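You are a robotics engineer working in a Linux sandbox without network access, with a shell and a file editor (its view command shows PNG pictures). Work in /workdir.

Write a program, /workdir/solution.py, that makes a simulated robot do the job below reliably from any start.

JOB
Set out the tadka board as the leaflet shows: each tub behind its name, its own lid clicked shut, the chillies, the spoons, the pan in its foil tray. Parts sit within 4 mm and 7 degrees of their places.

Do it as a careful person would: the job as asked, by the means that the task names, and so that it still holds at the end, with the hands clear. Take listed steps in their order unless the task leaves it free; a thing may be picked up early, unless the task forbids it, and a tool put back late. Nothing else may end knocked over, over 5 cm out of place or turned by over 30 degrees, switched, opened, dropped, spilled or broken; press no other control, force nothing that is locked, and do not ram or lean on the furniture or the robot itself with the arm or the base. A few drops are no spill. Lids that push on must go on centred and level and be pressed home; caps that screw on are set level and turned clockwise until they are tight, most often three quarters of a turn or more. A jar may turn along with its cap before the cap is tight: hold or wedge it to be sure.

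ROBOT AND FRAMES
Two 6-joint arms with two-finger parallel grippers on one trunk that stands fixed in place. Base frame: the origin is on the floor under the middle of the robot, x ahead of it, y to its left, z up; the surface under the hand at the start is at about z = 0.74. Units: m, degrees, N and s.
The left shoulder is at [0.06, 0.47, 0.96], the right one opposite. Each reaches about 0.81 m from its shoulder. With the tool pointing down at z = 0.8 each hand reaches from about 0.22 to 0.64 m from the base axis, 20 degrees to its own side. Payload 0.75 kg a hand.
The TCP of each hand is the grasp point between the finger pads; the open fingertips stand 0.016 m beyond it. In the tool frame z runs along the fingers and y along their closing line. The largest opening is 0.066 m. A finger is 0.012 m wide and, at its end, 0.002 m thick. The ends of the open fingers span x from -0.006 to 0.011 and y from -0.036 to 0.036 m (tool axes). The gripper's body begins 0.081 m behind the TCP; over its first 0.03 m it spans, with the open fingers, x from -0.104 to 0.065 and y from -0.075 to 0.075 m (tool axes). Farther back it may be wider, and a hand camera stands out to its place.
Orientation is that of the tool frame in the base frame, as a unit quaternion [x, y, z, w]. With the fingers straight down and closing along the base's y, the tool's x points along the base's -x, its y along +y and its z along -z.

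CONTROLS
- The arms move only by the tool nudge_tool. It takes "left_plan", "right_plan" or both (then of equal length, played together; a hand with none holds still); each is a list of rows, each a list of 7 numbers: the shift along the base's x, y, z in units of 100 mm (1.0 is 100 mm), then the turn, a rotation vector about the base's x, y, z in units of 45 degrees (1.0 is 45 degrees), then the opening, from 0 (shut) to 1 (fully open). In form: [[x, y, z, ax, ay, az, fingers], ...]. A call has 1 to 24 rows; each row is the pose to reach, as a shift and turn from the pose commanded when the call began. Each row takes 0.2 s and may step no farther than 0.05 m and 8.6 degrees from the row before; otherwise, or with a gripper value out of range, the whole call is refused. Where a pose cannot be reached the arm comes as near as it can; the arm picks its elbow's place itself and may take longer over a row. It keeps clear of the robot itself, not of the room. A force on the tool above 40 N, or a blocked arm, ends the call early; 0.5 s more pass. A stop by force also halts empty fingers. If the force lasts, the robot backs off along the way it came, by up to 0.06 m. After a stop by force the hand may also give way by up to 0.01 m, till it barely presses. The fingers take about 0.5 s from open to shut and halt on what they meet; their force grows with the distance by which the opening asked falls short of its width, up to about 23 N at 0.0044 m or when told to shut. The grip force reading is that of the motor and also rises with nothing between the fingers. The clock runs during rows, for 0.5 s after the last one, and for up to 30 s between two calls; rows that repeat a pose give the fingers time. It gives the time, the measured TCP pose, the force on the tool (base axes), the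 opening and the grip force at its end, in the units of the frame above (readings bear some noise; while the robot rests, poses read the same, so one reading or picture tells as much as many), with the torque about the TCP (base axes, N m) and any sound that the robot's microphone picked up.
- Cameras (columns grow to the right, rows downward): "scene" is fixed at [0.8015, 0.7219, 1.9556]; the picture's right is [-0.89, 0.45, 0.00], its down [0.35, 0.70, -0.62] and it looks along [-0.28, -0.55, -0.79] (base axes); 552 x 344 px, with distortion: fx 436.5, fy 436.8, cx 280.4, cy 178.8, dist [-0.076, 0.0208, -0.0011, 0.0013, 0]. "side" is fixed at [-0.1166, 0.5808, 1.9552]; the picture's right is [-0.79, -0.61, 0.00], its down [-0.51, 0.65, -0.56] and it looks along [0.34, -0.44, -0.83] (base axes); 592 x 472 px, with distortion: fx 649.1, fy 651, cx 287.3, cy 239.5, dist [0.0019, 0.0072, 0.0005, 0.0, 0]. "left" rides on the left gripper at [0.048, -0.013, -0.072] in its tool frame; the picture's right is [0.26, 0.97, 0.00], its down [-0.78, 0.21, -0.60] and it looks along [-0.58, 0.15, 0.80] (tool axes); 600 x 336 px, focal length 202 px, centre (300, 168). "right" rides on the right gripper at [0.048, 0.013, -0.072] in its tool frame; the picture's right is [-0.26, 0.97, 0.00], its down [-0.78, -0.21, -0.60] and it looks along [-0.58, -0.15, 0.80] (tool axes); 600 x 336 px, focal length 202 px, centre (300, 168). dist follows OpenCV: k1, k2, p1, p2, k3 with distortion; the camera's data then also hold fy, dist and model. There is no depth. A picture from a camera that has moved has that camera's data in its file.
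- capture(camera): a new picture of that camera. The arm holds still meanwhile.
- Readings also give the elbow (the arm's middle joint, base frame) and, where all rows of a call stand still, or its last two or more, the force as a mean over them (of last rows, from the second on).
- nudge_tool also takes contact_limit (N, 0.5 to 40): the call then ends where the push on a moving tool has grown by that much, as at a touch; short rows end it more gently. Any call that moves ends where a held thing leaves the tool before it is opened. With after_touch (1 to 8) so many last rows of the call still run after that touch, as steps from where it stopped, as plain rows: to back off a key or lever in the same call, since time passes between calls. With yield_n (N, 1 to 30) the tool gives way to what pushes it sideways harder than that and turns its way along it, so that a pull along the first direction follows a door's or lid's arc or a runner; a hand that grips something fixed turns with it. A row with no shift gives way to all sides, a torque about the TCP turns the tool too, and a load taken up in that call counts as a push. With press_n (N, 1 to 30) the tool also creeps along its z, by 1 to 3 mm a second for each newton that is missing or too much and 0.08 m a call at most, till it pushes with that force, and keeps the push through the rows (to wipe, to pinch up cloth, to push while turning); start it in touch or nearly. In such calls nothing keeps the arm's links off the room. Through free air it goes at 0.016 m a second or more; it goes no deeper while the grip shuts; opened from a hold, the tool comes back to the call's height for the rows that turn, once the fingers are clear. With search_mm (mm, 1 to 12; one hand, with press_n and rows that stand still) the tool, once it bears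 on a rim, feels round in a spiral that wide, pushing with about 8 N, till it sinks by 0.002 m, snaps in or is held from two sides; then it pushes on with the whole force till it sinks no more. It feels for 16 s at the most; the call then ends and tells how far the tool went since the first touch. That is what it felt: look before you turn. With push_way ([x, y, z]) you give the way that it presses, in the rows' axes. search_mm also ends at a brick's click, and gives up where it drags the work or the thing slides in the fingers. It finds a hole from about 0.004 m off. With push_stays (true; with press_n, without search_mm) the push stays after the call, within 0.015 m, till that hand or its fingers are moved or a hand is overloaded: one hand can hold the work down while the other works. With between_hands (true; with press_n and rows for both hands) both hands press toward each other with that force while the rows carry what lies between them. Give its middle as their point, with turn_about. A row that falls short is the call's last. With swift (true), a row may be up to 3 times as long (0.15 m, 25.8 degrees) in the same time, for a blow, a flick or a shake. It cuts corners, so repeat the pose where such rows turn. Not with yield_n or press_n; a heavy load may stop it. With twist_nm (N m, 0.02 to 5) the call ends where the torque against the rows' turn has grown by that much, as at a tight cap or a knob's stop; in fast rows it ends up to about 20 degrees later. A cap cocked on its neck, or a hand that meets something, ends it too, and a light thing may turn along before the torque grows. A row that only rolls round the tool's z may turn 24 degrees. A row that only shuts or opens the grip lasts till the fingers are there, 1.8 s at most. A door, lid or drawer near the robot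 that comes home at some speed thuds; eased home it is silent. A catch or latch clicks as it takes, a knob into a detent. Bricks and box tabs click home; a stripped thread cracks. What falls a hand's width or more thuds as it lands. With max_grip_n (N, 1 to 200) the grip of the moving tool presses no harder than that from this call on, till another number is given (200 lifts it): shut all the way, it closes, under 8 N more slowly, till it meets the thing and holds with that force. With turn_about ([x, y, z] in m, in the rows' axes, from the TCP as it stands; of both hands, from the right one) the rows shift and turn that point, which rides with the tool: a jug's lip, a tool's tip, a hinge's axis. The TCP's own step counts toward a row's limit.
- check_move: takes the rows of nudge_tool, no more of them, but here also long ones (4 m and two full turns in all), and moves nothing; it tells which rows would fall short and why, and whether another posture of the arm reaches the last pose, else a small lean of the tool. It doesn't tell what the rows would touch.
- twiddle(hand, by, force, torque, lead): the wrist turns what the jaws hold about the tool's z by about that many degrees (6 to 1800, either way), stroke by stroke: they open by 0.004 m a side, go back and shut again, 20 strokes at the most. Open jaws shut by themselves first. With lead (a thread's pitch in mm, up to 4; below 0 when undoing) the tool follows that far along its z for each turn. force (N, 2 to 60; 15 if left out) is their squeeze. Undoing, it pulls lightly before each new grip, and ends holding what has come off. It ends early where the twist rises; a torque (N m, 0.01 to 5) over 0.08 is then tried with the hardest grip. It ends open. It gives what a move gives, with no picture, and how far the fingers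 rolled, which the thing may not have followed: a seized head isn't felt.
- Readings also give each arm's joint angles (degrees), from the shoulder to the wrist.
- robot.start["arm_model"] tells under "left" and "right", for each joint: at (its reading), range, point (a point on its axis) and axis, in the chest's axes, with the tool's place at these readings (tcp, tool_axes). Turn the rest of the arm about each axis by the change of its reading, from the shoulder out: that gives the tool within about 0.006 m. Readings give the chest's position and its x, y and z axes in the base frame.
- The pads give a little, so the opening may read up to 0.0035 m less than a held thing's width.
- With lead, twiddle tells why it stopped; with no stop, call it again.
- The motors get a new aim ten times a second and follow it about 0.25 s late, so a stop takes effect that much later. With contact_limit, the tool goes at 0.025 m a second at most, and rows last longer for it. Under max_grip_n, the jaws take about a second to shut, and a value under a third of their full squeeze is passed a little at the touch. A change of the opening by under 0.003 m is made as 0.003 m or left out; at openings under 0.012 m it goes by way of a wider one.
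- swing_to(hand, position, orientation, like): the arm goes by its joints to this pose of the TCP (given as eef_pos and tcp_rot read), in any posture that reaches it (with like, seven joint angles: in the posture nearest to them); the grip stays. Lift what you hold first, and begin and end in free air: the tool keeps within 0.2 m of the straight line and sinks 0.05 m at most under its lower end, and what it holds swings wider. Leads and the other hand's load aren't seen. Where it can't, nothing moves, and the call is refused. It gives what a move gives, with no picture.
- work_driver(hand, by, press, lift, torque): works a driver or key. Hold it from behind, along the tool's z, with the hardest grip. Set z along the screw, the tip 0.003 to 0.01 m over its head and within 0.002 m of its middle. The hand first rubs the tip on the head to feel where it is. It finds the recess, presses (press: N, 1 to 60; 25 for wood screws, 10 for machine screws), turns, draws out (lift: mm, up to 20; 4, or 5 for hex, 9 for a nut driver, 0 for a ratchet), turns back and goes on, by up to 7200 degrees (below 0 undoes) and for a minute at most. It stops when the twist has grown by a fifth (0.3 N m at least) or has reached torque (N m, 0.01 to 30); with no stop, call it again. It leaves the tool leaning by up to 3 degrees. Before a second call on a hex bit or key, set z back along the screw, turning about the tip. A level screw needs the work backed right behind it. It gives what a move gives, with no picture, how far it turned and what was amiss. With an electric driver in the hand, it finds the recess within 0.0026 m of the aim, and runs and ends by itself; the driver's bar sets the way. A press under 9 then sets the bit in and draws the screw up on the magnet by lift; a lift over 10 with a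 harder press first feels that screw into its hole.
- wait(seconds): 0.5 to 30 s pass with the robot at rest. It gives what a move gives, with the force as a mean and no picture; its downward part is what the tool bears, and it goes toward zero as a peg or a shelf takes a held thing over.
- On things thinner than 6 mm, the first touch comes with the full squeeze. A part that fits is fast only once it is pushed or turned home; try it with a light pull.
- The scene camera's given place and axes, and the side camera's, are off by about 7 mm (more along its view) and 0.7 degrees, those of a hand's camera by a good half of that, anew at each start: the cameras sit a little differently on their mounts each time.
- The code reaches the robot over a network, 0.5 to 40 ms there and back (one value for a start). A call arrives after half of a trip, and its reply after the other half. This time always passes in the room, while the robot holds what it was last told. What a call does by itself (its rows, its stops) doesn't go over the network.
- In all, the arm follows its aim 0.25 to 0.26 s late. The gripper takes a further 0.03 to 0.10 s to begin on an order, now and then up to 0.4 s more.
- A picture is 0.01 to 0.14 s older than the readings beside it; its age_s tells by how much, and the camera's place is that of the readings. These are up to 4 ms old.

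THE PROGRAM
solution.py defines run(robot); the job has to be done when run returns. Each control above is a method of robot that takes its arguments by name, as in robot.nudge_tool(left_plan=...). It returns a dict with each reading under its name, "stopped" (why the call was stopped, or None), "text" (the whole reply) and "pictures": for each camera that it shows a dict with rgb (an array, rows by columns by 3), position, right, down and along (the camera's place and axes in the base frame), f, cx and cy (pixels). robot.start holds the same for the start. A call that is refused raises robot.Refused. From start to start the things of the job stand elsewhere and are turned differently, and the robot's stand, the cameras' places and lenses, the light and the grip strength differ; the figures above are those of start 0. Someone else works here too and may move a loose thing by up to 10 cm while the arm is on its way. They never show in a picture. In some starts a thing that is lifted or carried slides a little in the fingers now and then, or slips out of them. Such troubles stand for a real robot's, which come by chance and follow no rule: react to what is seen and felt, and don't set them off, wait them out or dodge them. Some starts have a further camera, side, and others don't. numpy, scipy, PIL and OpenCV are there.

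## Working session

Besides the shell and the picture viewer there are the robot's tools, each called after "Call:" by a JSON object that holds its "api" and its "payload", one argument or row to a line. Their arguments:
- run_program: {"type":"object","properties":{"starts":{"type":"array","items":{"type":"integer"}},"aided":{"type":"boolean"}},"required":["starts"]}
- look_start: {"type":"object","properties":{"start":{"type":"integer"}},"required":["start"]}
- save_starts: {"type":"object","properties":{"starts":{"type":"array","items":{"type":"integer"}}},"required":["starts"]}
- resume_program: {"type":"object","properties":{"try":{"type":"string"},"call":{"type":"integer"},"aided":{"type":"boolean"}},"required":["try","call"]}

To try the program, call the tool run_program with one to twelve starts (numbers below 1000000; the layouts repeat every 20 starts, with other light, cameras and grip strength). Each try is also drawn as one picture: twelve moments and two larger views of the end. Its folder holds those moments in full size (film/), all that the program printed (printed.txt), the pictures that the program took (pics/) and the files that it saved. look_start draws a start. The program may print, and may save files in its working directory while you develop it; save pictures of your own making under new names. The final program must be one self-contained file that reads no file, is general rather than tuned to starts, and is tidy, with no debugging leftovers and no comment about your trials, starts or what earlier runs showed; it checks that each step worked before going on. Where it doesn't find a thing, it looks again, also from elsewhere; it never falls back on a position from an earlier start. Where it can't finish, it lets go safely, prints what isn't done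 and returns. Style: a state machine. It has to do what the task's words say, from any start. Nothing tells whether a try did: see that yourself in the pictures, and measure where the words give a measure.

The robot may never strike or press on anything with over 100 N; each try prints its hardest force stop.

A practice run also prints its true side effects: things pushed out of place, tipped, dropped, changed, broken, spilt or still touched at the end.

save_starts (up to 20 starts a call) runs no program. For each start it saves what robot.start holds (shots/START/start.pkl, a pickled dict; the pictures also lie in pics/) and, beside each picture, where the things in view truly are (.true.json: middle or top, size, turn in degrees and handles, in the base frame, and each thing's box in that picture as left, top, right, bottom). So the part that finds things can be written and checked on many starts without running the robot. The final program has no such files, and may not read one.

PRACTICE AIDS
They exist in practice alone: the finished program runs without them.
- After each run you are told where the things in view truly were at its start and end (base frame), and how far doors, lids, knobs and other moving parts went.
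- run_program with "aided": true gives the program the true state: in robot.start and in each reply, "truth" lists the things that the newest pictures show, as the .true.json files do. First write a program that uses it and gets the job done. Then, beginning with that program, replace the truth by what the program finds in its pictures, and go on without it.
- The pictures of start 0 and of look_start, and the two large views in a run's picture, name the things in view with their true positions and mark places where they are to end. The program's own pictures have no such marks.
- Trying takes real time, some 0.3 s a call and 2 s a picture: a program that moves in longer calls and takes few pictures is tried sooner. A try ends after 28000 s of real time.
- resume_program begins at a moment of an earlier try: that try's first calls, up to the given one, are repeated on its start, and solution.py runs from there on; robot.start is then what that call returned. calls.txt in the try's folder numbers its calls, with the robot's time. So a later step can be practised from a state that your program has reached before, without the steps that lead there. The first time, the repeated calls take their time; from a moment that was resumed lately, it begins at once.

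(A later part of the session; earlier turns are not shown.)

Call:
{"api": "run_program", "payload": {
  "starts": [121,122,124,126,127,128,129,130,132,134,138,139],
  "aided": true
}}

```text
start 121: the program ran to its end; ended at 1047 s after 750 calls; force stops 0; side effects: none; picture: runs/077_start121/film.png
truly, at the start (base frame, m): tadka board middle [0.483, 0.029, 0.771], turned -87.0 degrees; ghee tub middle [0.607, -0.195, 0.773], turned -90.0 degrees; hing tub middle [0.527, -0.195, 0.773], turned -90.0 degrees; cumin tub middle [0.607, -0.355, 0.773], turned -90.0 degrees; mustard tub middle [0.527, -0.275, 0.773], turned -90.0 degrees; garlic tub middle [0.539, -0.364, 0.773], turned 158.0 degrees; turmeric tub middle [0.596, -0.288, 0.773], turned 118.0 degrees; large ghee spoon middle [0.609, 0.313, 0.818], turned -92.0 degrees; medium cumin spoon middle [0.61, 0.417, 0.811], turned -92.0 degrees; small hing spoon middle [0.606, 0.365, 0.806], turned -92.0 degrees; foil drip tray middle [0.505, 0.426, 0.762], turned -92.0 degrees; black tadka pan middle [0.377, 0.386, 0.77], turned -84.0 degrees; whole chilli middle [0.433, 0.294, 0.755], turned -101.0 degrees; whole chilli middle [0.485, 0.291, 0.755], turned -92.0 degrees; whole chilli middle [0.538, 0.289, 0.755], turned -83.0 degrees; yellow lid middle [0.367, -0.275, 0.755], turned 90.0 degrees
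truly, at the end (base frame, m): tadka board middle [0.407, 0.004, 0.771], turned -89.0 degrees; ghee tub middle [0.5, -0.032, 0.776], turned -89.0 degrees; hing tub middle [0.502, -0.105, 0.776], turned -88.0 degrees; cumin tub middle [0.421, -0.033, 0.776], turned -89.0 degrees; mustard tub middle [0.419, -0.107, 0.776], turned -90.0 degrees; garlic tub middle [0.341, -0.034, 0.776], turned -90.0 degrees; turmeric tub middle [0.341, -0.107, 0.776], turned -88.0 degrees; large ghee spoon middle [0.529, 0.124, 0.833], turned -89.0 degrees; medium cumin spoon middle [0.527, 0.076, 0.826], turned -89.0 degrees; small hing spoon middle [0.525, 0.035, 0.821], turned -89.0 degrees; foil drip tray middle [0.346, 0.075, 0.765], turned 102.0 degrees; black tadka pan middle [0.299, 0.073, 0.777], turned -179.0 degrees; whole chilli middle [0.457, 0.037, 0.774], turned 1.0 degrees; whole chilli middle [0.459, 0.078, 0.774], turned 0.0 degrees; whole chilli middle [0.458, 0.116, 0.774], turned 1.0 degrees; yellow lid middle [0.5, -0.032, 0.797], turned -43.0 degrees
take the part (white lid): the fingers missed it
The tadka board is set out.

start 122: the program ran to its end; ended at 1311 s after 925 calls; force stops 0; side effects: none; picture: runs/077_start122/film.png
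truly, at the start (base frame, m): tadka board middle [0.525, 0.026, 0.771], turned -90.0 degrees; ghee tub middle [0.617, -0.189, 0.773], turned -91.0 degrees; hing tub middle [0.537, -0.188, 0.773], turned -91.0 degrees; cumin tub middle [0.628, -0.352, 0.773], turned -24.0 degrees; mustard tub middle [0.518, -0.266, 0.773], turned -79.0 degrees; garlic tub middle [0.532, -0.335, 0.773], turned 97.0 degrees; turmeric tub middle [0.615, -0.269, 0.773], turned -91.0 degrees; large ghee spoon middle [0.626, 0.305, 0.818], turned -85.0 degrees; medium cumin spoon middle [0.614, 0.408, 0.811], turned -85.0 degrees; small hing spoon middle [0.617, 0.356, 0.806], turned -85.0 degrees; foil drip tray middle [0.509, 0.403, 0.762], turned -85.0 degrees; black tadka pan middle [0.387, 0.347, 0.77], turned -77.0 degrees; whole chilli middle [0.454, 0.263, 0.755], turned -94.0 degrees; whole chilli middle [0.506, 0.267, 0.755], turned -85.0 degrees; whole chilli middle [0.559, 0.272, 0.755], turned -76.0 degrees; yellow lid middle [0.375, -0.265, 0.755], turned 89.0 degrees
truly, at the end (base frame, m): tadka board middle [0.414, 0.017, 0.771], turned -90.0 degrees; ghee tub middle [0.505, -0.023, 0.776], turned -91.0 degrees; hing tub middle [0.507, -0.093, 0.776], turned -88.0 degrees; cumin tub middle [0.427, -0.021, 0.776], turned -90.0 degrees; mustard tub middle [0.425, -0.095, 0.776], turned -90.0 degrees; garlic tub middle [0.346, -0.023, 0.776], turned -92.0 degrees; turmeric tub middle [0.347, -0.095, 0.776], turned -89.0 degrees; large ghee spoon middle [0.536, 0.139, 0.833], turned -90.0 degrees; medium cumin spoon middle [0.533, 0.09, 0.827], turned -90.0 degrees; small hing spoon middle [0.531, 0.05, 0.821], turned -90.0 degrees; foil drip tray middle [0.354, 0.088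, 0.765], turned 124.0 degrees; black tadka pan middle [0.306, 0.089, 0.777], turned -180.0 degrees; whole chilli middle [0.466, 0.13, 0.774], turned 1.0 degrees; whole chilli middle [0.467, 0.089, 0.774], turned 0.0 degrees; whole chilli middle [0.465, 0.049, 0.774], turned 1.0 degrees; yellow lid middle [0.505, -0.023, 0.797], turned -51.0 degrees
The tadka board is set out.

start 124: the program ran to its end; ended at 1638 s after 1047 calls; force stops 0; side effects: none; picture: runs/077_start124/film.png
truly, at the start (base frame, m): tadka board middle [0.483, -0.023, 0.771], turned -88.0 degrees; ghee tub middle [0.545, -0.25, 0.773], turned -92.0 degrees; hing tub middle [0.465, -0.248, 0.773], turned -92.0 degrees; cumin tub middle [0.54, -0.41, 0.773], turned -92.0 degrees; mustard tub middle [0.454, -0.319, 0.773], turned -154.0 degrees; garlic tub middle [0.461, -0.407, 0.773], turned -92.0 degrees; turmeric tub middle [0.543, -0.33, 0.773], turned -92.0 degrees; large ghee spoon middle [0.563, 0.216, 0.818], turned -93.0 degrees; medium cumin spoon middle [0.566, 0.32, 0.811], turned -93.0 degrees; small hing spoon middle [0.561, 0.268, 0.806], turned -93.0 degrees; foil drip tray middle [0.461, 0.33, 0.762], turned -93.0 degrees; black tadka pan middle [0.332, 0.292, 0.77], turned -85.0 degrees; whole chilli middle [0.387, 0.199, 0.755], turned -102.0 degrees; whole chilli middle [0.439, 0.196, 0.755], turned -93.0 degrees; whole chilli middle [0.492, 0.193, 0.755], turned -84.0 degrees; yellow lid middle [0.303, -0.323, 0.755], turned 88.0 degrees
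truly, at the end (base frame, m): tadka board middle [0.42, -0.016, 0.771], turned -88.0 degrees; ghee tub middle [0.514, -0.053, 0.776], turned -88.0 degrees; hing tub middle [0.516, -0.124, 0.776], turned -87.0 degrees; cumin tub middle [0.434, -0.055, 0.776], turned -91.0 degrees; mustard tub middle [0.436, -0.125, 0.776], turned -89.0 degrees; garlic tub middle [0.355, -0.056, 0.776], turned -90.0 degrees; turmeric tub middle [0.356, -0.128, 0.776], turned -86.0 degrees; large ghee spoon middle [0.539, 0.106, 0.833], turned -88.0 degrees; medium cumin spoon middle [0.538, 0.06, 0.827], turned -88.0 degrees; small hing spoon middle [0.537, 0.019, 0.821], turned -88.0 degrees; foil drip tray middle [0.361, 0.05, 0.77], turned -162.0 degrees; black tadka pan middle [0.311, 0.054, 0.784], turned -178.0 degrees; whole chilli middle [0.471, 0.058, 0.774], turned 2.0 degrees; whole chilli middle [0.469, 0.019, 0.774], turned 1.0 degrees; whole chilli middle [0.468, 0.097, 0.774], turned 2.0 degrees; yellow lid middle [0.514, -0.053, 0.797], turned -45.0 degrees
go over the part and look at it from close by (mustard tub): out of reach
The tadka board is set out.

start 126: the program ran to its end; ended at 1233 s after 972 calls; force stops 0; side effects: none; picture: runs/077_start126/film.png
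truly, at the start (base frame, m): tadka board middle [0.569, -0.021, 0.771], turned 176.0 degrees; ghee tub middle [0.672, -0.231, 0.773], turned -33.0 degrees; hing tub middle [0.577, -0.245, 0.773], turned -90.0 degrees; cumin tub middle [0.657, -0.405, 0.773], turned -90.0 degrees; mustard tub middle [0.577, -0.325, 0.773], turned -90.0 degrees; garlic tub middle [0.577, -0.405, 0.773], turned -90.0 degrees; turmeric tub middle [0.656, -0.338, 0.773], turned -123.0 degrees; large ghee spoon middle [0.674, 0.265, 0.818], turned -90.0 degrees; medium cumin spoon middle [0.672, 0.369, 0.811], turned -90.0 degrees; small hing spoon middle [0.669, 0.317, 0.806], turned -90.0 degrees; foil drip tray middle [0.566, 0.373, 0.762], turned -90.0 degrees; black tadka pan middle [0.44, 0.329, 0.77], turned -82.0 degrees; whole chilli middle [0.499, 0.239, 0.755], turned -99.0 degrees; whole chilli middle [0.552, 0.238, 0.755], turned -90.0 degrees; whole chilli middle [0.604, 0.238, 0.755], turned -81.0 degrees; yellow lid middle [0.417, -0.325, 0.755], turned 90.0 degrees
truly, at the end (base frame, m): tadka board middle [0.438, -0.011, 0.771], turned -92.0 degrees; ghee tub middle [0.53, -0.05, 0.776], turned -91.0 degrees; hing tub middle [0.529, -0.122, 0.776], turned -90.0 degrees; cumin tub middle [0.45, -0.049, 0.776], turned -90.0 degrees; mustard tub middle [0.449, -0.123, 0.776], turned -87.0 degrees; garlic tub middle [0.371, -0.046, 0.776], turned -94.0 degrees; turmeric tub middle [0.369, -0.118, 0.776], turned -91.0 degrees; large ghee spoon middle [0.564, 0.106, 0.833], turned -92.0 degrees; medium cumin spoon middle [0.559, 0.057, 0.827], turned -92.0 degrees; small hing spoon middle [0.556, 0.018, 0.821], turned -92.0 degrees; foil drip tray middle [0.38,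 0.062, 0.766], turned 100.0 degrees; black tadka pan middle [0.333, 0.063, 0.778], turned 179.0 degrees; whole chilli middle [0.492, 0.061, 0.774], turned -1.0 degrees; whole chilli middle [0.495, 0.1, 0.774], turned -1.0 degrees; whole chilli middle [0.492, 0.02, 0.774], turned -2.0 degrees; yellow lid middle [0.53, -0.05, 0.797], turned -47.0 degrees
lower it into its place and let go (black lid): it does not go in
The tadka board is set out.

start 127: the program ran to its end; ended at 1048 s after 825 calls; force stops 0; side effects: none; picture: runs/077_start127/film.png
truly, at the start (base frame, m): tadka board middle [0.439, 0.025, 0.771], turned -89.0 degrees; ghee tub middle [0.557, -0.203, 0.773], turned -93.0 degrees; hing tub middle [0.469, -0.184, 0.773], turned -69.0 degrees; cumin tub middle [0.548, -0.363, 0.773], turned -93.0 degrees; mustard tub middle [0.473, -0.279, 0.773], turned -93.0 degrees; garlic tub middle [0.469, -0.359, 0.773], turned -93.0 degrees; turmeric tub middle [0.553, -0.283, 0.773], turned -93.0 degrees; large ghee spoon middle [0.556, 0.291, 0.818], turned -88.0 degrees; medium cumin spoon middle [0.55, 0.395, 0.811], turned -88.0 degrees; small hing spoon middle [0.549, 0.343, 0.806], turned -88.0 degrees; foil drip tray middle [0.445, 0.396, 0.762], turned -88.0 degrees; black tadka pan middle [0.32, 0.347, 0.77], turned -80.0 degrees; whole chilli middle [0.382, 0.259, 0.755], turned -97.0 degrees; whole chilli middle [0.434, 0.26, 0.755], turned -88.0 degrees; whole chilli middle [0.487, 0.262, 0.755], turned -79.0 degrees; yellow lid middle [0.313, -0.27, 0.755], turned 87.0 degrees
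truly, at the end (base frame, m): tadka board middle [0.435, 0.029, 0.771], turned -89.0 degrees; ghee tub middle [0.526, -0.009, 0.776], turned -88.0 degrees; hing tub middle [0.529, -0.081, 0.776], turned -88.0 degrees; cumin tub middle [0.447, -0.01, 0.776], turned -85.0 degrees; mustard tub middle [0.45, -0.08, 0.776], turned -89.0 degrees; garlic tub middle [0.368, -0.01, 0.776], turned -91.0 degrees; turmeric tub middle [0.368, -0.083, 0.776], turned -89.0 degrees; large ghee spoon middle [0.556, 0.15, 0.833], turned -89.0 degrees; medium cumin spoon middle [0.553, 0.104, 0.827], turned -89.0 degrees; small hing spoon middle [0.552, 0.064, 0.821], turned -89.0 degrees; foil drip tray middle [0.373, 0.1, 0.766], turned 125.0 degrees; black tadka pan middle [0.327, 0.099, 0.777], turned -179.0 degrees; whole chilli middle [0.486, 0.101, 0.774], turned 0.0 degrees; whole chilli middle [0.486, 0.063, 0.774], turned 0.0 degrees; whole chilli middle [0.487, 0.142, 0.774], turned 2.0 degrees; yellow lid middle [0.526, -0.009, 0.797], turned -47.0 degrees
The tadka board is set out.

start 128: the program ran to its end; ended at 1081 s after 777 calls; force stops 0; side effects: none; picture: runs/077_start128/film.png
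truly, at the start (base frame, m): tadka board middle [0.479, -0.022, 0.771], turned -90.0 degrees; ghee tub middle [0.557, -0.245, 0.773], turned -90.0 degrees; hing tub middle [0.497, -0.23, 0.773], turned -161.0 degrees; cumin tub middle [0.572, -0.411, 0.773], turned 138.0 degrees; mustard tub middle [0.477, -0.325, 0.773], turned -90.0 degrees; garlic tub middle [0.477, -0.405, 0.773], turned -90.0 degrees; turmeric tub middle [0.573, -0.311, 0.773], turned 171.0 degrees; large ghee spoon middle [0.567, 0.215, 0.818], turned -94.0 degrees; medium cumin spoon middle [0.572, 0.319, 0.811], turned -94.0 degrees; small hing spoon middle [0.566, 0.267, 0.806], turned -94.0 degrees; foil drip tray middle [0.467, 0.331, 0.762], turned -94.0 degrees; black tadka pan middle [0.338, 0.296, 0.77], turned -86.0 degrees; whole chilli middle [0.39, 0.202, 0.755], turned -103.0 degrees; whole chilli middle [0.443, 0.197, 0.755], turned -94.0 degrees; whole chilli middle [0.495, 0.193, 0.755], turned -85.0 degrees; yellow lid middle [0.317, -0.325, 0.755], turned 90.0 degrees
truly, at the end (base frame, m): tadka board middle [0.399, -0.004, 0.771], turned -90.0 degrees; ghee tub middle [0.492, -0.043, 0.776], turned -91.0 degrees; hing tub middle [0.491, -0.114, 0.776], turned -90.0 degrees; cumin tub middle [0.412, -0.042, 0.776], turned -89.0 degrees; mustard tub middle [0.41, -0.115, 0.776], turned -90.0 degrees; garlic tub middle [0.332, -0.041, 0.776], turned -92.0 degrees; turmeric tub middle [0.329, -0.114, 0.776], turned -89.0 degrees; large ghee spoon middle [0.523, 0.117, 0.833], turned -90.0 degrees; medium cumin spoon middle [0.52, 0.068, 0.827], turned -90.0 degrees; small hing spoon middle [0.517, 0.025, 0.821], turned -90.0 degrees; foil drip tray middle [0.339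, 0.068, 0.766], turned -101.0 degrees; black tadka pan middle [0.292, 0.068, 0.777], turned 180.0 degrees; whole chilli middle [0.453, 0.068, 0.774], turned -1.0 degrees; whole chilli middle [0.452, 0.028, 0.774], turned -1.0 degrees; whole chilli middle [0.451, 0.107, 0.774], turned -1.0 degrees; yellow lid middle [0.492, -0.043, 0.797], turned -46.0 degrees
The tadka board is set out.

start 129: the program ran to its end; ended at 1077 s after 775 calls; force stops 0; side effects: none; picture: runs/077_start129/film.png
truly, at the start (base frame, m): tadka board middle [0.51, -0.031, 0.771], turned -88.0 degrees; ghee tub middle [0.607, -0.245, 0.773], turned -90.0 degrees; hing tub middle [0.527, -0.245, 0.773], turned -90.0 degrees; cumin tub middle [0.607, -0.405, 0.773], turned -90.0 degrees; mustard tub middle [0.527, -0.325, 0.773], turned -90.0 degrees; garlic tub middle [0.527, -0.405, 0.773], turned -90.0 degrees; turmeric tub middle [0.592, -0.314, 0.773], turned -94.0 degrees; large ghee spoon middle [0.622, 0.219, 0.818], turned -94.0 degrees; medium cumin spoon middle [0.625, 0.323, 0.811], turned -94.0 degrees; small hing spoon middle [0.62, 0.271, 0.806], turned -94.0 degrees; foil drip tray middle [0.52, 0.333, 0.762], turned -94.0 degrees; black tadka pan middle [0.391, 0.296, 0.77], turned -86.0 degrees; whole chilli middle [0.446, 0.203, 0.755], turned -103.0 degrees; whole chilli middle [0.498, 0.199, 0.755], turned -94.0 degrees; whole chilli middle [0.555, 0.19, 0.755], turned 117.0 degrees; yellow lid middle [0.367, -0.325, 0.755], turned 90.0 degrees
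truly, at the end (base frame, m): tadka board middle [0.42, -0.011, 0.771], turned -89.0 degrees; ghee tub middle [0.512, -0.048, 0.776], turned -89.0 degrees; hing tub middle [0.514, -0.12, 0.776], turned -87.0 degrees; cumin tub middle [0.434, -0.048, 0.776], turned -87.0 degrees; mustard tub middle [0.434, -0.12, 0.776], turned -89.0 degrees; garlic tub middle [0.353, -0.051, 0.776], turned -91.0 degrees; turmeric tub middle [0.355, -0.124, 0.776], turned -88.0 degrees; large ghee spoon middle [0.539, 0.11, 0.833], turned -89.0 degrees; medium cumin spoon middle [0.538, 0.063, 0.826], turned -89.0 degrees; small hing spoon middle [0.536, 0.021, 0.821], turned -89.0 degrees; foil drip tray middle [0.358, 0.059, 0.766], turned 126.0 degrees; black tadka pan middle [0.311, 0.057, 0.777], turned -179.0 degrees; whole chilli middle [0.47, 0.023, 0.774], turned 1.0 degrees; whole chilli middle [0.47, 0.103, 0.774], turned 1.0 degrees; whole chilli middle [0.47, 0.063, 0.774], turned 1.0 degrees; yellow lid middle [0.512, -0.048, 0.797], turned -41.0 degrees
bring it over its place (white lid): stopped in row 10 (right hand): the held thing left the tool; the commanded pose is now the measured one
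bring it over its place (middle chilli): it has slipped out
The tadka board is set out.

start 130: the program ran to its end; ended at 1268 s after 898 calls; force stops 0; side effects: none; picture: runs/077_start130/film.png
truly, at the start (base frame, m): tadka board middle [0.585, -0.076, 0.771], turned -94.0 degrees; ghee tub middle [0.654, -0.299, 0.773], turned -89.0 degrees; hing tub middle [0.574, -0.3, 0.773], turned -89.0 degrees; cumin tub middle [0.655, -0.459, 0.773], turned -89.0 degrees; mustard tub middle [0.556, -0.369, 0.773], turned 102.0 degrees; garlic tub middle [0.575, -0.46, 0.773], turned -89.0 degrees; turmeric tub middle [0.655, -0.379, 0.773], turned -89.0 degrees; large ghee spoon middle [0.679, 0.189, 0.818], turned -87.0 degrees; medium cumin spoon middle [0.67, 0.292, 0.811], turned -87.0 degrees; small hing spoon middle [0.671, 0.24, 0.806], turned -87.0 degrees; foil drip tray middle [0.565, 0.291, 0.762], turned -87.0 degrees; black tadka pan middle [0.441, 0.239, 0.77], turned -79.0 degrees; whole chilli middle [0.506, 0.152, 0.755], turned -96.0 degrees; whole chilli middle [0.558, 0.155, 0.755], turned -87.0 degrees; whole chilli middle [0.61, 0.158, 0.755], turned -78.0 degrees; yellow lid middle [0.415, -0.381, 0.755], turned 91.0 degrees
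truly, at the end (base frame, m): tadka board middle [0.434, -0.055, 0.771], turned -91.0 degrees; ghee tub middle [0.526, -0.093, 0.776], turned -90.0 degrees; hing tub middle [0.527, -0.164, 0.776], turned -92.0 degrees; cumin tub middle [0.446, -0.093, 0.776], turned -89.0 degrees; mustard tub middle [0.445, -0.163, 0.776], turned -93.0 degrees; garlic tub middle [0.366, -0.093, 0.776], turned -92.0 degrees; turmeric tub middle [0.367, -0.164, 0.776], turned -90.0 degrees; large ghee spoon middle [0.558, 0.067, 0.833], turned -90.0 degrees; medium cumin spoon middle [0.555, 0.015, 0.826], turned -91.0 degrees; small hing spoon middle [0.551, -0.022, 0.821], turned -90.0 degrees; foil drip tray middle [0.375, 0.016, 0.765], turned 102.0 degrees; black tadka pan middle [0.328, 0.018, 0.777], turned 180.0 degrees; whole chilli middle [0.487, 0.058, 0.774], turned 0.0 degrees; whole chilli middle [0.486, 0.017, 0.774], turned 0.0 degrees; whole chilli middle [0.485, -0.023, 0.774], turned -1.0 degrees; yellow lid middle [0.526, -0.093, 0.797], turned -92.0 degrees
The tadka board is set out.

start 132: the program ran to its end; ended at 1796 s after 1261 calls; force stops 0; side effects: td drip broken; picture: runs/077_start132/film.png
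truly, at the start (base frame, m): tadka board middle [0.529, 0.029, 0.771], turned -94.0 degrees; ghee tub middle [0.668, -0.198, 0.773], turned -90.0 degrees; hing tub middle [0.588, -0.198, 0.773], turned -90.0 degrees; cumin tub middle [0.654, -0.344, 0.773], turned -86.0 degrees; mustard tub middle [0.597, -0.271, 0.773], turned -52.0 degrees; garlic tub middle [0.574, -0.363, 0.773], turned 16.0 degrees; turmeric tub middle [0.667, -0.278, 0.773], turned -90.0 degrees; large ghee spoon middle [0.654, 0.281, 0.818], turned -90.0 degrees; medium cumin spoon middle [0.651, 0.385, 0.811], turned -90.0 degrees; small hing spoon middle [0.649, 0.333, 0.806], turned -90.0 degrees; foil drip tray middle [0.545, 0.388, 0.762], turned -90.0 degrees; black tadka pan middle [0.419, 0.343, 0.77], turned -82.0 degrees; whole chilli middle [0.479, 0.253, 0.755], turned -99.0 degrees; whole chilli middle [0.532, 0.253, 0.755], turned -90.0 degrees; whole chilli middle [0.584, 0.253, 0.755], turned -81.0 degrees; yellow lid middle [0.427, -0.277, 0.755], turned 90.0 degrees
truly, at the end (base frame, m): tadka board middle [0.448, 0.008, 0.771], turned -89.0 degrees; ghee tub middle [0.542, -0.028, 0.776], turned -90.0 degrees; hing tub middle [0.542, -0.101, 0.776], turned -89.0 degrees; cumin tub middle [0.462, -0.03, 0.776], turned -89.0 degrees; mustard tub middle [0.462, -0.102, 0.776], turned -90.0 degrees; garlic tub middle [0.382, -0.03, 0.776], turned -93.0 degrees; turmeric tub middle [0.383, -0.102, 0.776], turned -89.0 degrees; large ghee spoon middle [0.569, 0.128, 0.833], turned -89.0 degrees; medium cumin spoon middle [0.567, 0.081, 0.826], turned -89.0 degrees; small hing spoon middle [0.564, 0.041, 0.821], turned -89.0 degrees; foil drip tray middle [0.39, 0.077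, 0.765], turned -103.0 degrees; black tadka pan middle [0.339, 0.077, 0.777], turned -179.0 degrees; whole chilli middle [0.499, 0.042, 0.774], turned 3.0 degrees; whole chilli middle [0.5, 0.12, 0.774], turned 2.0 degrees; whole chilli middle [0.502, 0.081, 0.774], turned 1.0 degrees; yellow lid middle [0.542, -0.028, 0.797], turned -45.0 degrees
take the part (ghee tub): the fingers did not get round it
bring it over its place (foil tray): it has slipped out
The tadka board is set out.

start 134: the program ran to its end; ended at 1102 s after 769 calls; force stops 0; side effects: none; picture: runs/077_start134/film.png
truly, at the start (base frame, m): tadka board middle [0.441, 0.026, 0.771], turned -2.0 degrees; ghee tub middle [0.588, -0.182, 0.773], turned -163.0 degrees; hing tub middle [0.492, -0.18, 0.773], turned -87.0 degrees; cumin tub middle [0.579, -0.336, 0.773], turned -87.0 degrees; mustard tub middle [0.495, -0.26, 0.773], turned -87.0 degrees; garlic tub middle [0.499, -0.339, 0.773], turned -87.0 degrees; turmeric tub middle [0.575, -0.256, 0.773], turned -87.0 degrees; large ghee spoon middle [0.569, 0.281, 0.818], turned -84.0 degrees; medium cumin spoon middle [0.556, 0.385, 0.811], turned -84.0 degrees; small hing spoon middle [0.559, 0.333, 0.806], turned -84.0 degrees; foil drip tray middle [0.451, 0.378, 0.762], turned -84.0 degrees; black tadka pan middle [0.33, 0.321, 0.77], turned -76.0 degrees; whole chilli middle [0.398, 0.237, 0.755], turned -93.0 degrees; whole chilli middle [0.45, 0.242, 0.755], turned -84.0 degrees; whole chilli middle [0.502, 0.247, 0.755], turned -75.0 degrees; yellow lid middle [0.328, -0.286, 0.755], turned 96.0 degrees
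truly, at the end (base frame, m): tadka board middle [0.356, 0.008, 0.771], turned -1.0 degrees; ghee tub middle [0.395, 0.099, 0.776], turned -3.0 degrees; hing tub middle [0.469, 0.098, 0.776], turned -3.0 degrees; cumin tub middle [0.396, 0.018, 0.776], turned -4.0 degrees; mustard tub middle [0.467, 0.018, 0.776], turned -3.0 degrees; garlic tub middle [0.393, -0.06, 0.776], turned -2.0 degrees; turmeric tub middle [0.466, -0.061, 0.776], turned 0.0 degrees; large ghee spoon middle [0.241, 0.133, 0.833], turned -1.0 degrees; medium cumin spoon middle [0.287, 0.129, 0.827], turned -1.0 degrees; small hing spoon middle [0.328, 0.125, 0.821], turned -1.0 degrees; foil drip tray middle [0.284, -0.051, 0.766], turned 101.0 degrees; black tadka pan middle [0.282, -0.098, 0.777], turned -91.0 degrees; whole chilli middle [0.244, 0.062, 0.774], turned 88.0 degrees; whole chilli middle [0.284, 0.062, 0.774], turned 90.0 degrees; whole chilli middle [0.324, 0.063, 0.774], turned 89.0 degrees; yellow lid middle [0.395, 0.099, 0.797], turned 50.0 degrees
bring it over its place (ghee tub): it has slipped out
The tadka board is set out.

start 138: the program ran to its end; ended at 1024 s after 734 calls; force stops 0; side effects: none; picture: runs/077_start138/film.png
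truly, at the start (base frame, m): tadka board middle [0.511, -0.027, 0.771], turned -92.0 degrees; ghee tub middle [0.557, -0.245, 0.773], turned -90.0 degrees; hing tub middle [0.477, -0.245, 0.773], turned -90.0 degrees; cumin tub middle [0.557, -0.405, 0.773], turned -90.0 degrees; mustard tub middle [0.477, -0.325, 0.773], turned -90.0 degrees; garlic tub middle [0.494, -0.408, 0.773], turned -97.0 degrees; turmeric tub middle [0.557, -0.325, 0.773], turned -90.0 degrees; large ghee spoon middle [0.566, 0.266, 0.818], turned -89.0 degrees; medium cumin spoon middle [0.562, 0.37, 0.811], turned -89.0 degrees; small hing spoon middle [0.561, 0.318, 0.806], turned -89.0 degrees; foil drip tray middle [0.456, 0.372, 0.762], turned -89.0 degrees; black tadka pan middle [0.331, 0.325, 0.77], turned -81.0 degrees; whole chilli middle [0.392, 0.236, 0.755], turned -98.0 degrees; whole chilli middle [0.445, 0.237, 0.755], turned -89.0 degrees; whole chilli middle [0.497, 0.238, 0.755], turned -80.0 degrees; yellow lid middle [0.3, -0.312, 0.755], turned 110.0 degrees
truly, at the end (base frame, m): tadka board middle [0.409, 0.001, 0.771], turned -92.0 degrees; ghee tub middle [0.5, -0.04, 0.776], turned -92.0 degrees; hing tub middle [0.497, -0.113, 0.776], turned -93.0 degrees; cumin tub middle [0.421, -0.036, 0.776], turned -91.0 degrees; mustard tub middle [0.416, -0.109, 0.776], turned -92.0 degrees; garlic tub middle [0.34, -0.035, 0.776], turned -94.0 degrees; turmeric tub middle [0.338, -0.106, 0.776], turned -92.0 degrees; large ghee spoon middle [0.536, 0.115, 0.833], turned -92.0 degrees; medium cumin spoon middle [0.531, 0.068, 0.827], turned -92.0 degrees; small hing spoon middle [0.527, 0.028, 0.821], turned -92.0 degrees; foil drip tray middle [0.353, 0.076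, 0.766], turned -170.0 degrees; black tadka pan middle [0.304, 0.077, 0.778], turned 178.0 degrees; whole chilli middle [0.461, 0.031, 0.774], turned -1.0 degrees; whole chilli middle [0.467, 0.11, 0.774], turned -2.0 degrees; whole chilli middle [0.466, 0.07, 0.774], turned -2.0 degrees; yellow lid middle [0.5, -0.04, 0.797], turned -28.0 degrees
The tadka board is set out.

start 139: the program ran to its end; ended at 1378 s after 958 calls; force stops 2, the hardest at 44 N; side effects: none; picture: runs/077_start139/film.png
truly, at the start (base frame, m): tadka board middle [0.433, -0.08, 0.771], turned -92.0 degrees; ghee tub middle [0.557, -0.295, 0.773], turned -90.0 degrees; hing tub middle [0.484, -0.312, 0.773], turned 102.0 degrees; cumin tub middle [0.567, -0.465, 0.773], turned 152.0 degrees; mustard tub middle [0.477, -0.375, 0.773], turned -90.0 degrees; garlic tub middle [0.482, -0.444, 0.773], turned -144.0 degrees; turmeric tub middle [0.557, -0.375, 0.773], turned -90.0 degrees; large ghee spoon middle [0.581, 0.171, 0.818], turned -88.0 degrees; medium cumin spoon middle [0.575, 0.275, 0.811], turned -88.0 degrees; small hing spoon middle [0.574, 0.223, 0.806], turned -88.0 degrees; foil drip tray middle [0.469, 0.275, 0.762], turned -88.0 degrees; black tadka pan middle [0.344, 0.226, 0.77], turned -80.0 degrees; whole chilli middle [0.407, 0.138, 0.755], turned -97.0 degrees; whole chilli middle [0.46, 0.14, 0.755], turned -88.0 degrees; whole chilli middle [0.512, 0.142, 0.755], turned -79.0 degrees; yellow lid middle [0.317, -0.375, 0.755], turned 90.0 degrees
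truly, at the end (base frame, m): tadka board middle [0.408, -0.034, 0.771], turned -91.0 degrees; ghee tub middle [0.499, -0.074, 0.776], turned -92.0 degrees; hing tub middle [0.497, -0.147, 0.776], turned -92.0 degrees; cumin tub middle [0.42, -0.071, 0.776], turned -89.0 degrees; mustard tub middle [0.417, -0.143, 0.776], turned -93.0 degrees; garlic tub middle [0.338, -0.07, 0.776], turned -92.0 degrees; turmeric tub middle [0.337, -0.143, 0.776], turned -93.0 degrees; large ghee spoon middle [0.532, 0.083, 0.833], turned -91.0 degrees; medium cumin spoon middle [0.529, 0.035, 0.826], turned -91.0 degrees; small hing spoon middle [0.569, 0.233, 0.806], turned -91.0 degrees; foil drip tray middle [0.349, 0.039, 0.765], turned 56.0 degrees; black tadka pan middle [0.302, 0.039, 0.777], turned 179.0 degrees; whole chilli middle [0.46, -0.003, 0.774], turned 1.0 degrees; whole chilli middle [0.462, 0.04, 0.774], turned -1.0 degrees; whole chilli middle [0.463, 0.077, 0.774], turned 0.0 degrees; yellow lid middle [0.499, -0.074, 0.797], turned 43.0 degrees
choose the hand, the grasp and the way (small spoon): no grasp will do
choose the hand, the grasp and the way (small spoon): no grasp will do
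choose the hand, the grasp and the way (small spoon): no grasp will do
choose the hand, the grasp and the way (small spoon): no grasp will do
Not done: small spoon
```

```bash
cd /workdir; for s in 121 122 124 126 127 128 129 130 132 134 138 139; do echo "== $s"; grep -h "POKES (" runs/077_start$s/log.txt | sed 's/y[0-9]*//g; s/  POKES//' | cut -c1-230; done
```

```text
== 121
 (56.8 11.0) 6/6 (57.0 14.0) 6/6 6/6 | (56.9 8.9) 7/7 (57.3 11.7) 7/7 6/6 | (56.4 7.8) 7/7 (56.9 10.6) 7/7 7/7 | (57.1 7.7) 6/5 (57.5 10.2) 5/5 6/5 | now 6/4
 (56.9 9.7) 6/5 (57.0 13.5) 6/5 7/6 | (57.0 8.3) 5/5 (57.6 12.6) 5/5 6/5 | (57.0 7.5) 5/4 (57.5 10.2) 0/0 0/0 | (58.1 6.3) 0/0 (58.3 9.9) 0/0 0/0 | now 0/0
== 122
 (56.7 9.4) 8/7 (57.0 13.3) 6/6 7/7 | (55.4 9.1) 10/9 (57.1 9.5) 5/4 1/0 | (57.2 7.2) 1/0 (57.7 9.5) 0/0 1/0 | (58.2 7.4) 1/0 (58.5 7.9) 1/0 1/0 | now 1/0
== 124
== 126
 (56.1 8.4) 9/9 (57.0 12.9) 9/8 6/6 | (56.7 7.6) 6/6 (57.1 9.9) 6/5 6/5 | (56.5 7.9) 6/5 (57.0 10.2) 6/6 6/5 | (57.5 7.5) 5/5 (58.3 8.2) 5/4 1/0 | now 1/0
== 127
 (56.7 9.5) 7/6 (57.3 14.4) 7/6 5/2 | (57.5 8.7) 2/1 (57.5 11.4) 1/0 1/0 | (57.5 6.9) 1/0 (57.2 12.6) 0/0 1/0 | (58.5 6.9) 0/0 (58.4 11.1) 1/0 1/0 | now 1/0
== 128
 (56.7 9.1) 7/7 (57.3 13.9) 7/7 7/6 | (57.3 8.4) 6/6 (57.7 11.2) 6/5 7/6 | (56.4 8.2) 8/7 (57.5 12.6) 8/7 7/6 | (56.9 7.7) 7/6 (57.8 10.7) 6/6 7/6 | now 7/6
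 (56.5 11.3) 6/5 (56.7 14.5) 6/5 4/3 | (57.0 7.8) 0/0 (57.6 12.3) 0/0 1/0 | (57.6 7.9) 1/0 (57.5 12.6) 1/0 1/0 | (58.3 6.9) 0/0 (58.4 12.1) 1/0 1/0 | now 1/0
== 129
 (56.5 9.9) 6/5 (56.8 13.5) 5/4 6/6 | (56.8 7.9) 4/4 (57.1 11.3) 1/0 1/0 | (56.9 7.2) 1/0 (56.8 13.4) 0/0 1/0 | (58.0 8.1) 1/0 (58.3 12.3) 0/0 1/0 | now 1/0
== 130
 (56.7 7.5) 0/0 (57.3 12.0) 0/0 0/0 | (57.6 7.0) 0/0 (58.0 10.1) 0/0 1/0 | (57.5 6.5) 0/0 (57.8 11.7) 1/0 1/0 | (58.6 6.6) 0/0 (58.5 11.1) 0/0 1/0 | now 1/0
== 132
 (57.0 8.6) 0/0 (57.3 14.2) 1/0 1/0 | (56.9 7.3) 0/0 (56.7 11.5) 0/0 1/0 | (57.0 8.0) 0/0 (57.0 11.6) 0/0 1/0 | (57.9 7.5) 1/0 (57.5 12.4) 1/0 1/0 | now 1/0
 (57.1 10.3) 1/0 (56.8 14.7) 1/0 1/0 | (56.9 9.4) 1/0 (56.7 14.3) 1/0 1/0 | (57.2 7.7) 0/0 (57.1 11.8) 0/0 1/0 | (57.7 7.5) 1/0 (57.8 12.7) 1/0 1/0 | now 1/0
 (57.1 11.7) 1/0 (57.1 12.2) 1/0 1/0 | (56.7 9.0) 1/0 (57.1 11.4) 1/0 1/0 | (57.3 8.0) 0/0 (57.4 12.4) 1/0 1/0 | (58.2 7.6) 0/0 (58.2 12.4) 1/0 1/0 | now 1/0
 (57.1 9.4) 0/0 (57.0 14.3) 1/0 1/0 | (56.8 9.5) 1/0 (57.0 13.5) 1/0 1/0 | (57.0 8.2) 0/0 (57.2 13.3) 1/0 1/0 | (57.6 8.2) 1/0 (57.7 11.2) 1/0 1/0 | now 1/0
 (57.2 10.6) 0/0 (57.4 15.1) 2/2 1/0 | (56.9 9.6) 1/0 (56.8 13.6) 1/0 1/0 | (57.2 9.7) 0/0 (57.3 13.5) 0/0 1/0 | (57.8 8.6) 1/0 (57.9 12.4) 1/0 1/0 | now 1/0
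== 134
 (56.4 8.6) 8/7 (56.5 8.9) 7/7 7/6 | (56.7 7.6) 5/5 (56.9 7.9) 5/5 7/6 | (56.6 7.9) 6/5 (56.6 7.5) 6/5 7/6 | (57.1 7.8) 6/5 (57.1 8.1) 6/5 7/4 | now 7/4
 (56.2 7.9) 5/5 (56.4 8.7) 5/5 6/4 | (56.7 6.5) 0/0 (56.8 6.4) 0/0 1/0 | (56.8 6.7) 1/0 (56.7 6.5) 1/0 1/0 | (57.4 6.5) 0/0 (57.0 6.6) 0/0 1/0 | now 1/0
== 138
 (57.1 8.8) 2/1 (56.9 13.7) 0/0 1/0 | (57.3 8.9) 0/0 (57.1 12.9) 0/0 1/0 | (57.5 8.3) 0/0 (57.5 12.9) 0/0 1/0 | (58.3 7.2) 1/0 (58.1 12.3) 0/0 1/0 | now 1/0
== 139
 (57.1 9.1) 6/5 (57.5 13.8) 5/5 6/6 | (57.0 8.0) 7/6 (56.9 10.1) 6/6 7/7 | (56.5 8.8) 8/7 (57.0 13.4) 8/7 7/6 | (56.7 7.8) 7/6 (57.3 8.7) 6/6 7/6 | now 7/6
 (56.6 9.4) 6/5 (56.8 13.6) 6/5 7/6 | (57.1 8.2) 6/6 (58.1 11.7) 6/6 7/7 | (56.8 8.2) 7/6 (57.5 10.2) 7/6 7/6 | now 7/7
 (56.6 9.6) 6/6 (57.1 15.1) 6/6 6/6 | (57.1 8.4) 6/5 (57.3 10.9) 0/0 1/0 | (57.7 6.9) 1/0 (57.4 12.3) 1/0 1/0 | (58.3 7.0) 1/0 (58.3 12.2) 1/0 0/0 | now 0/0
```

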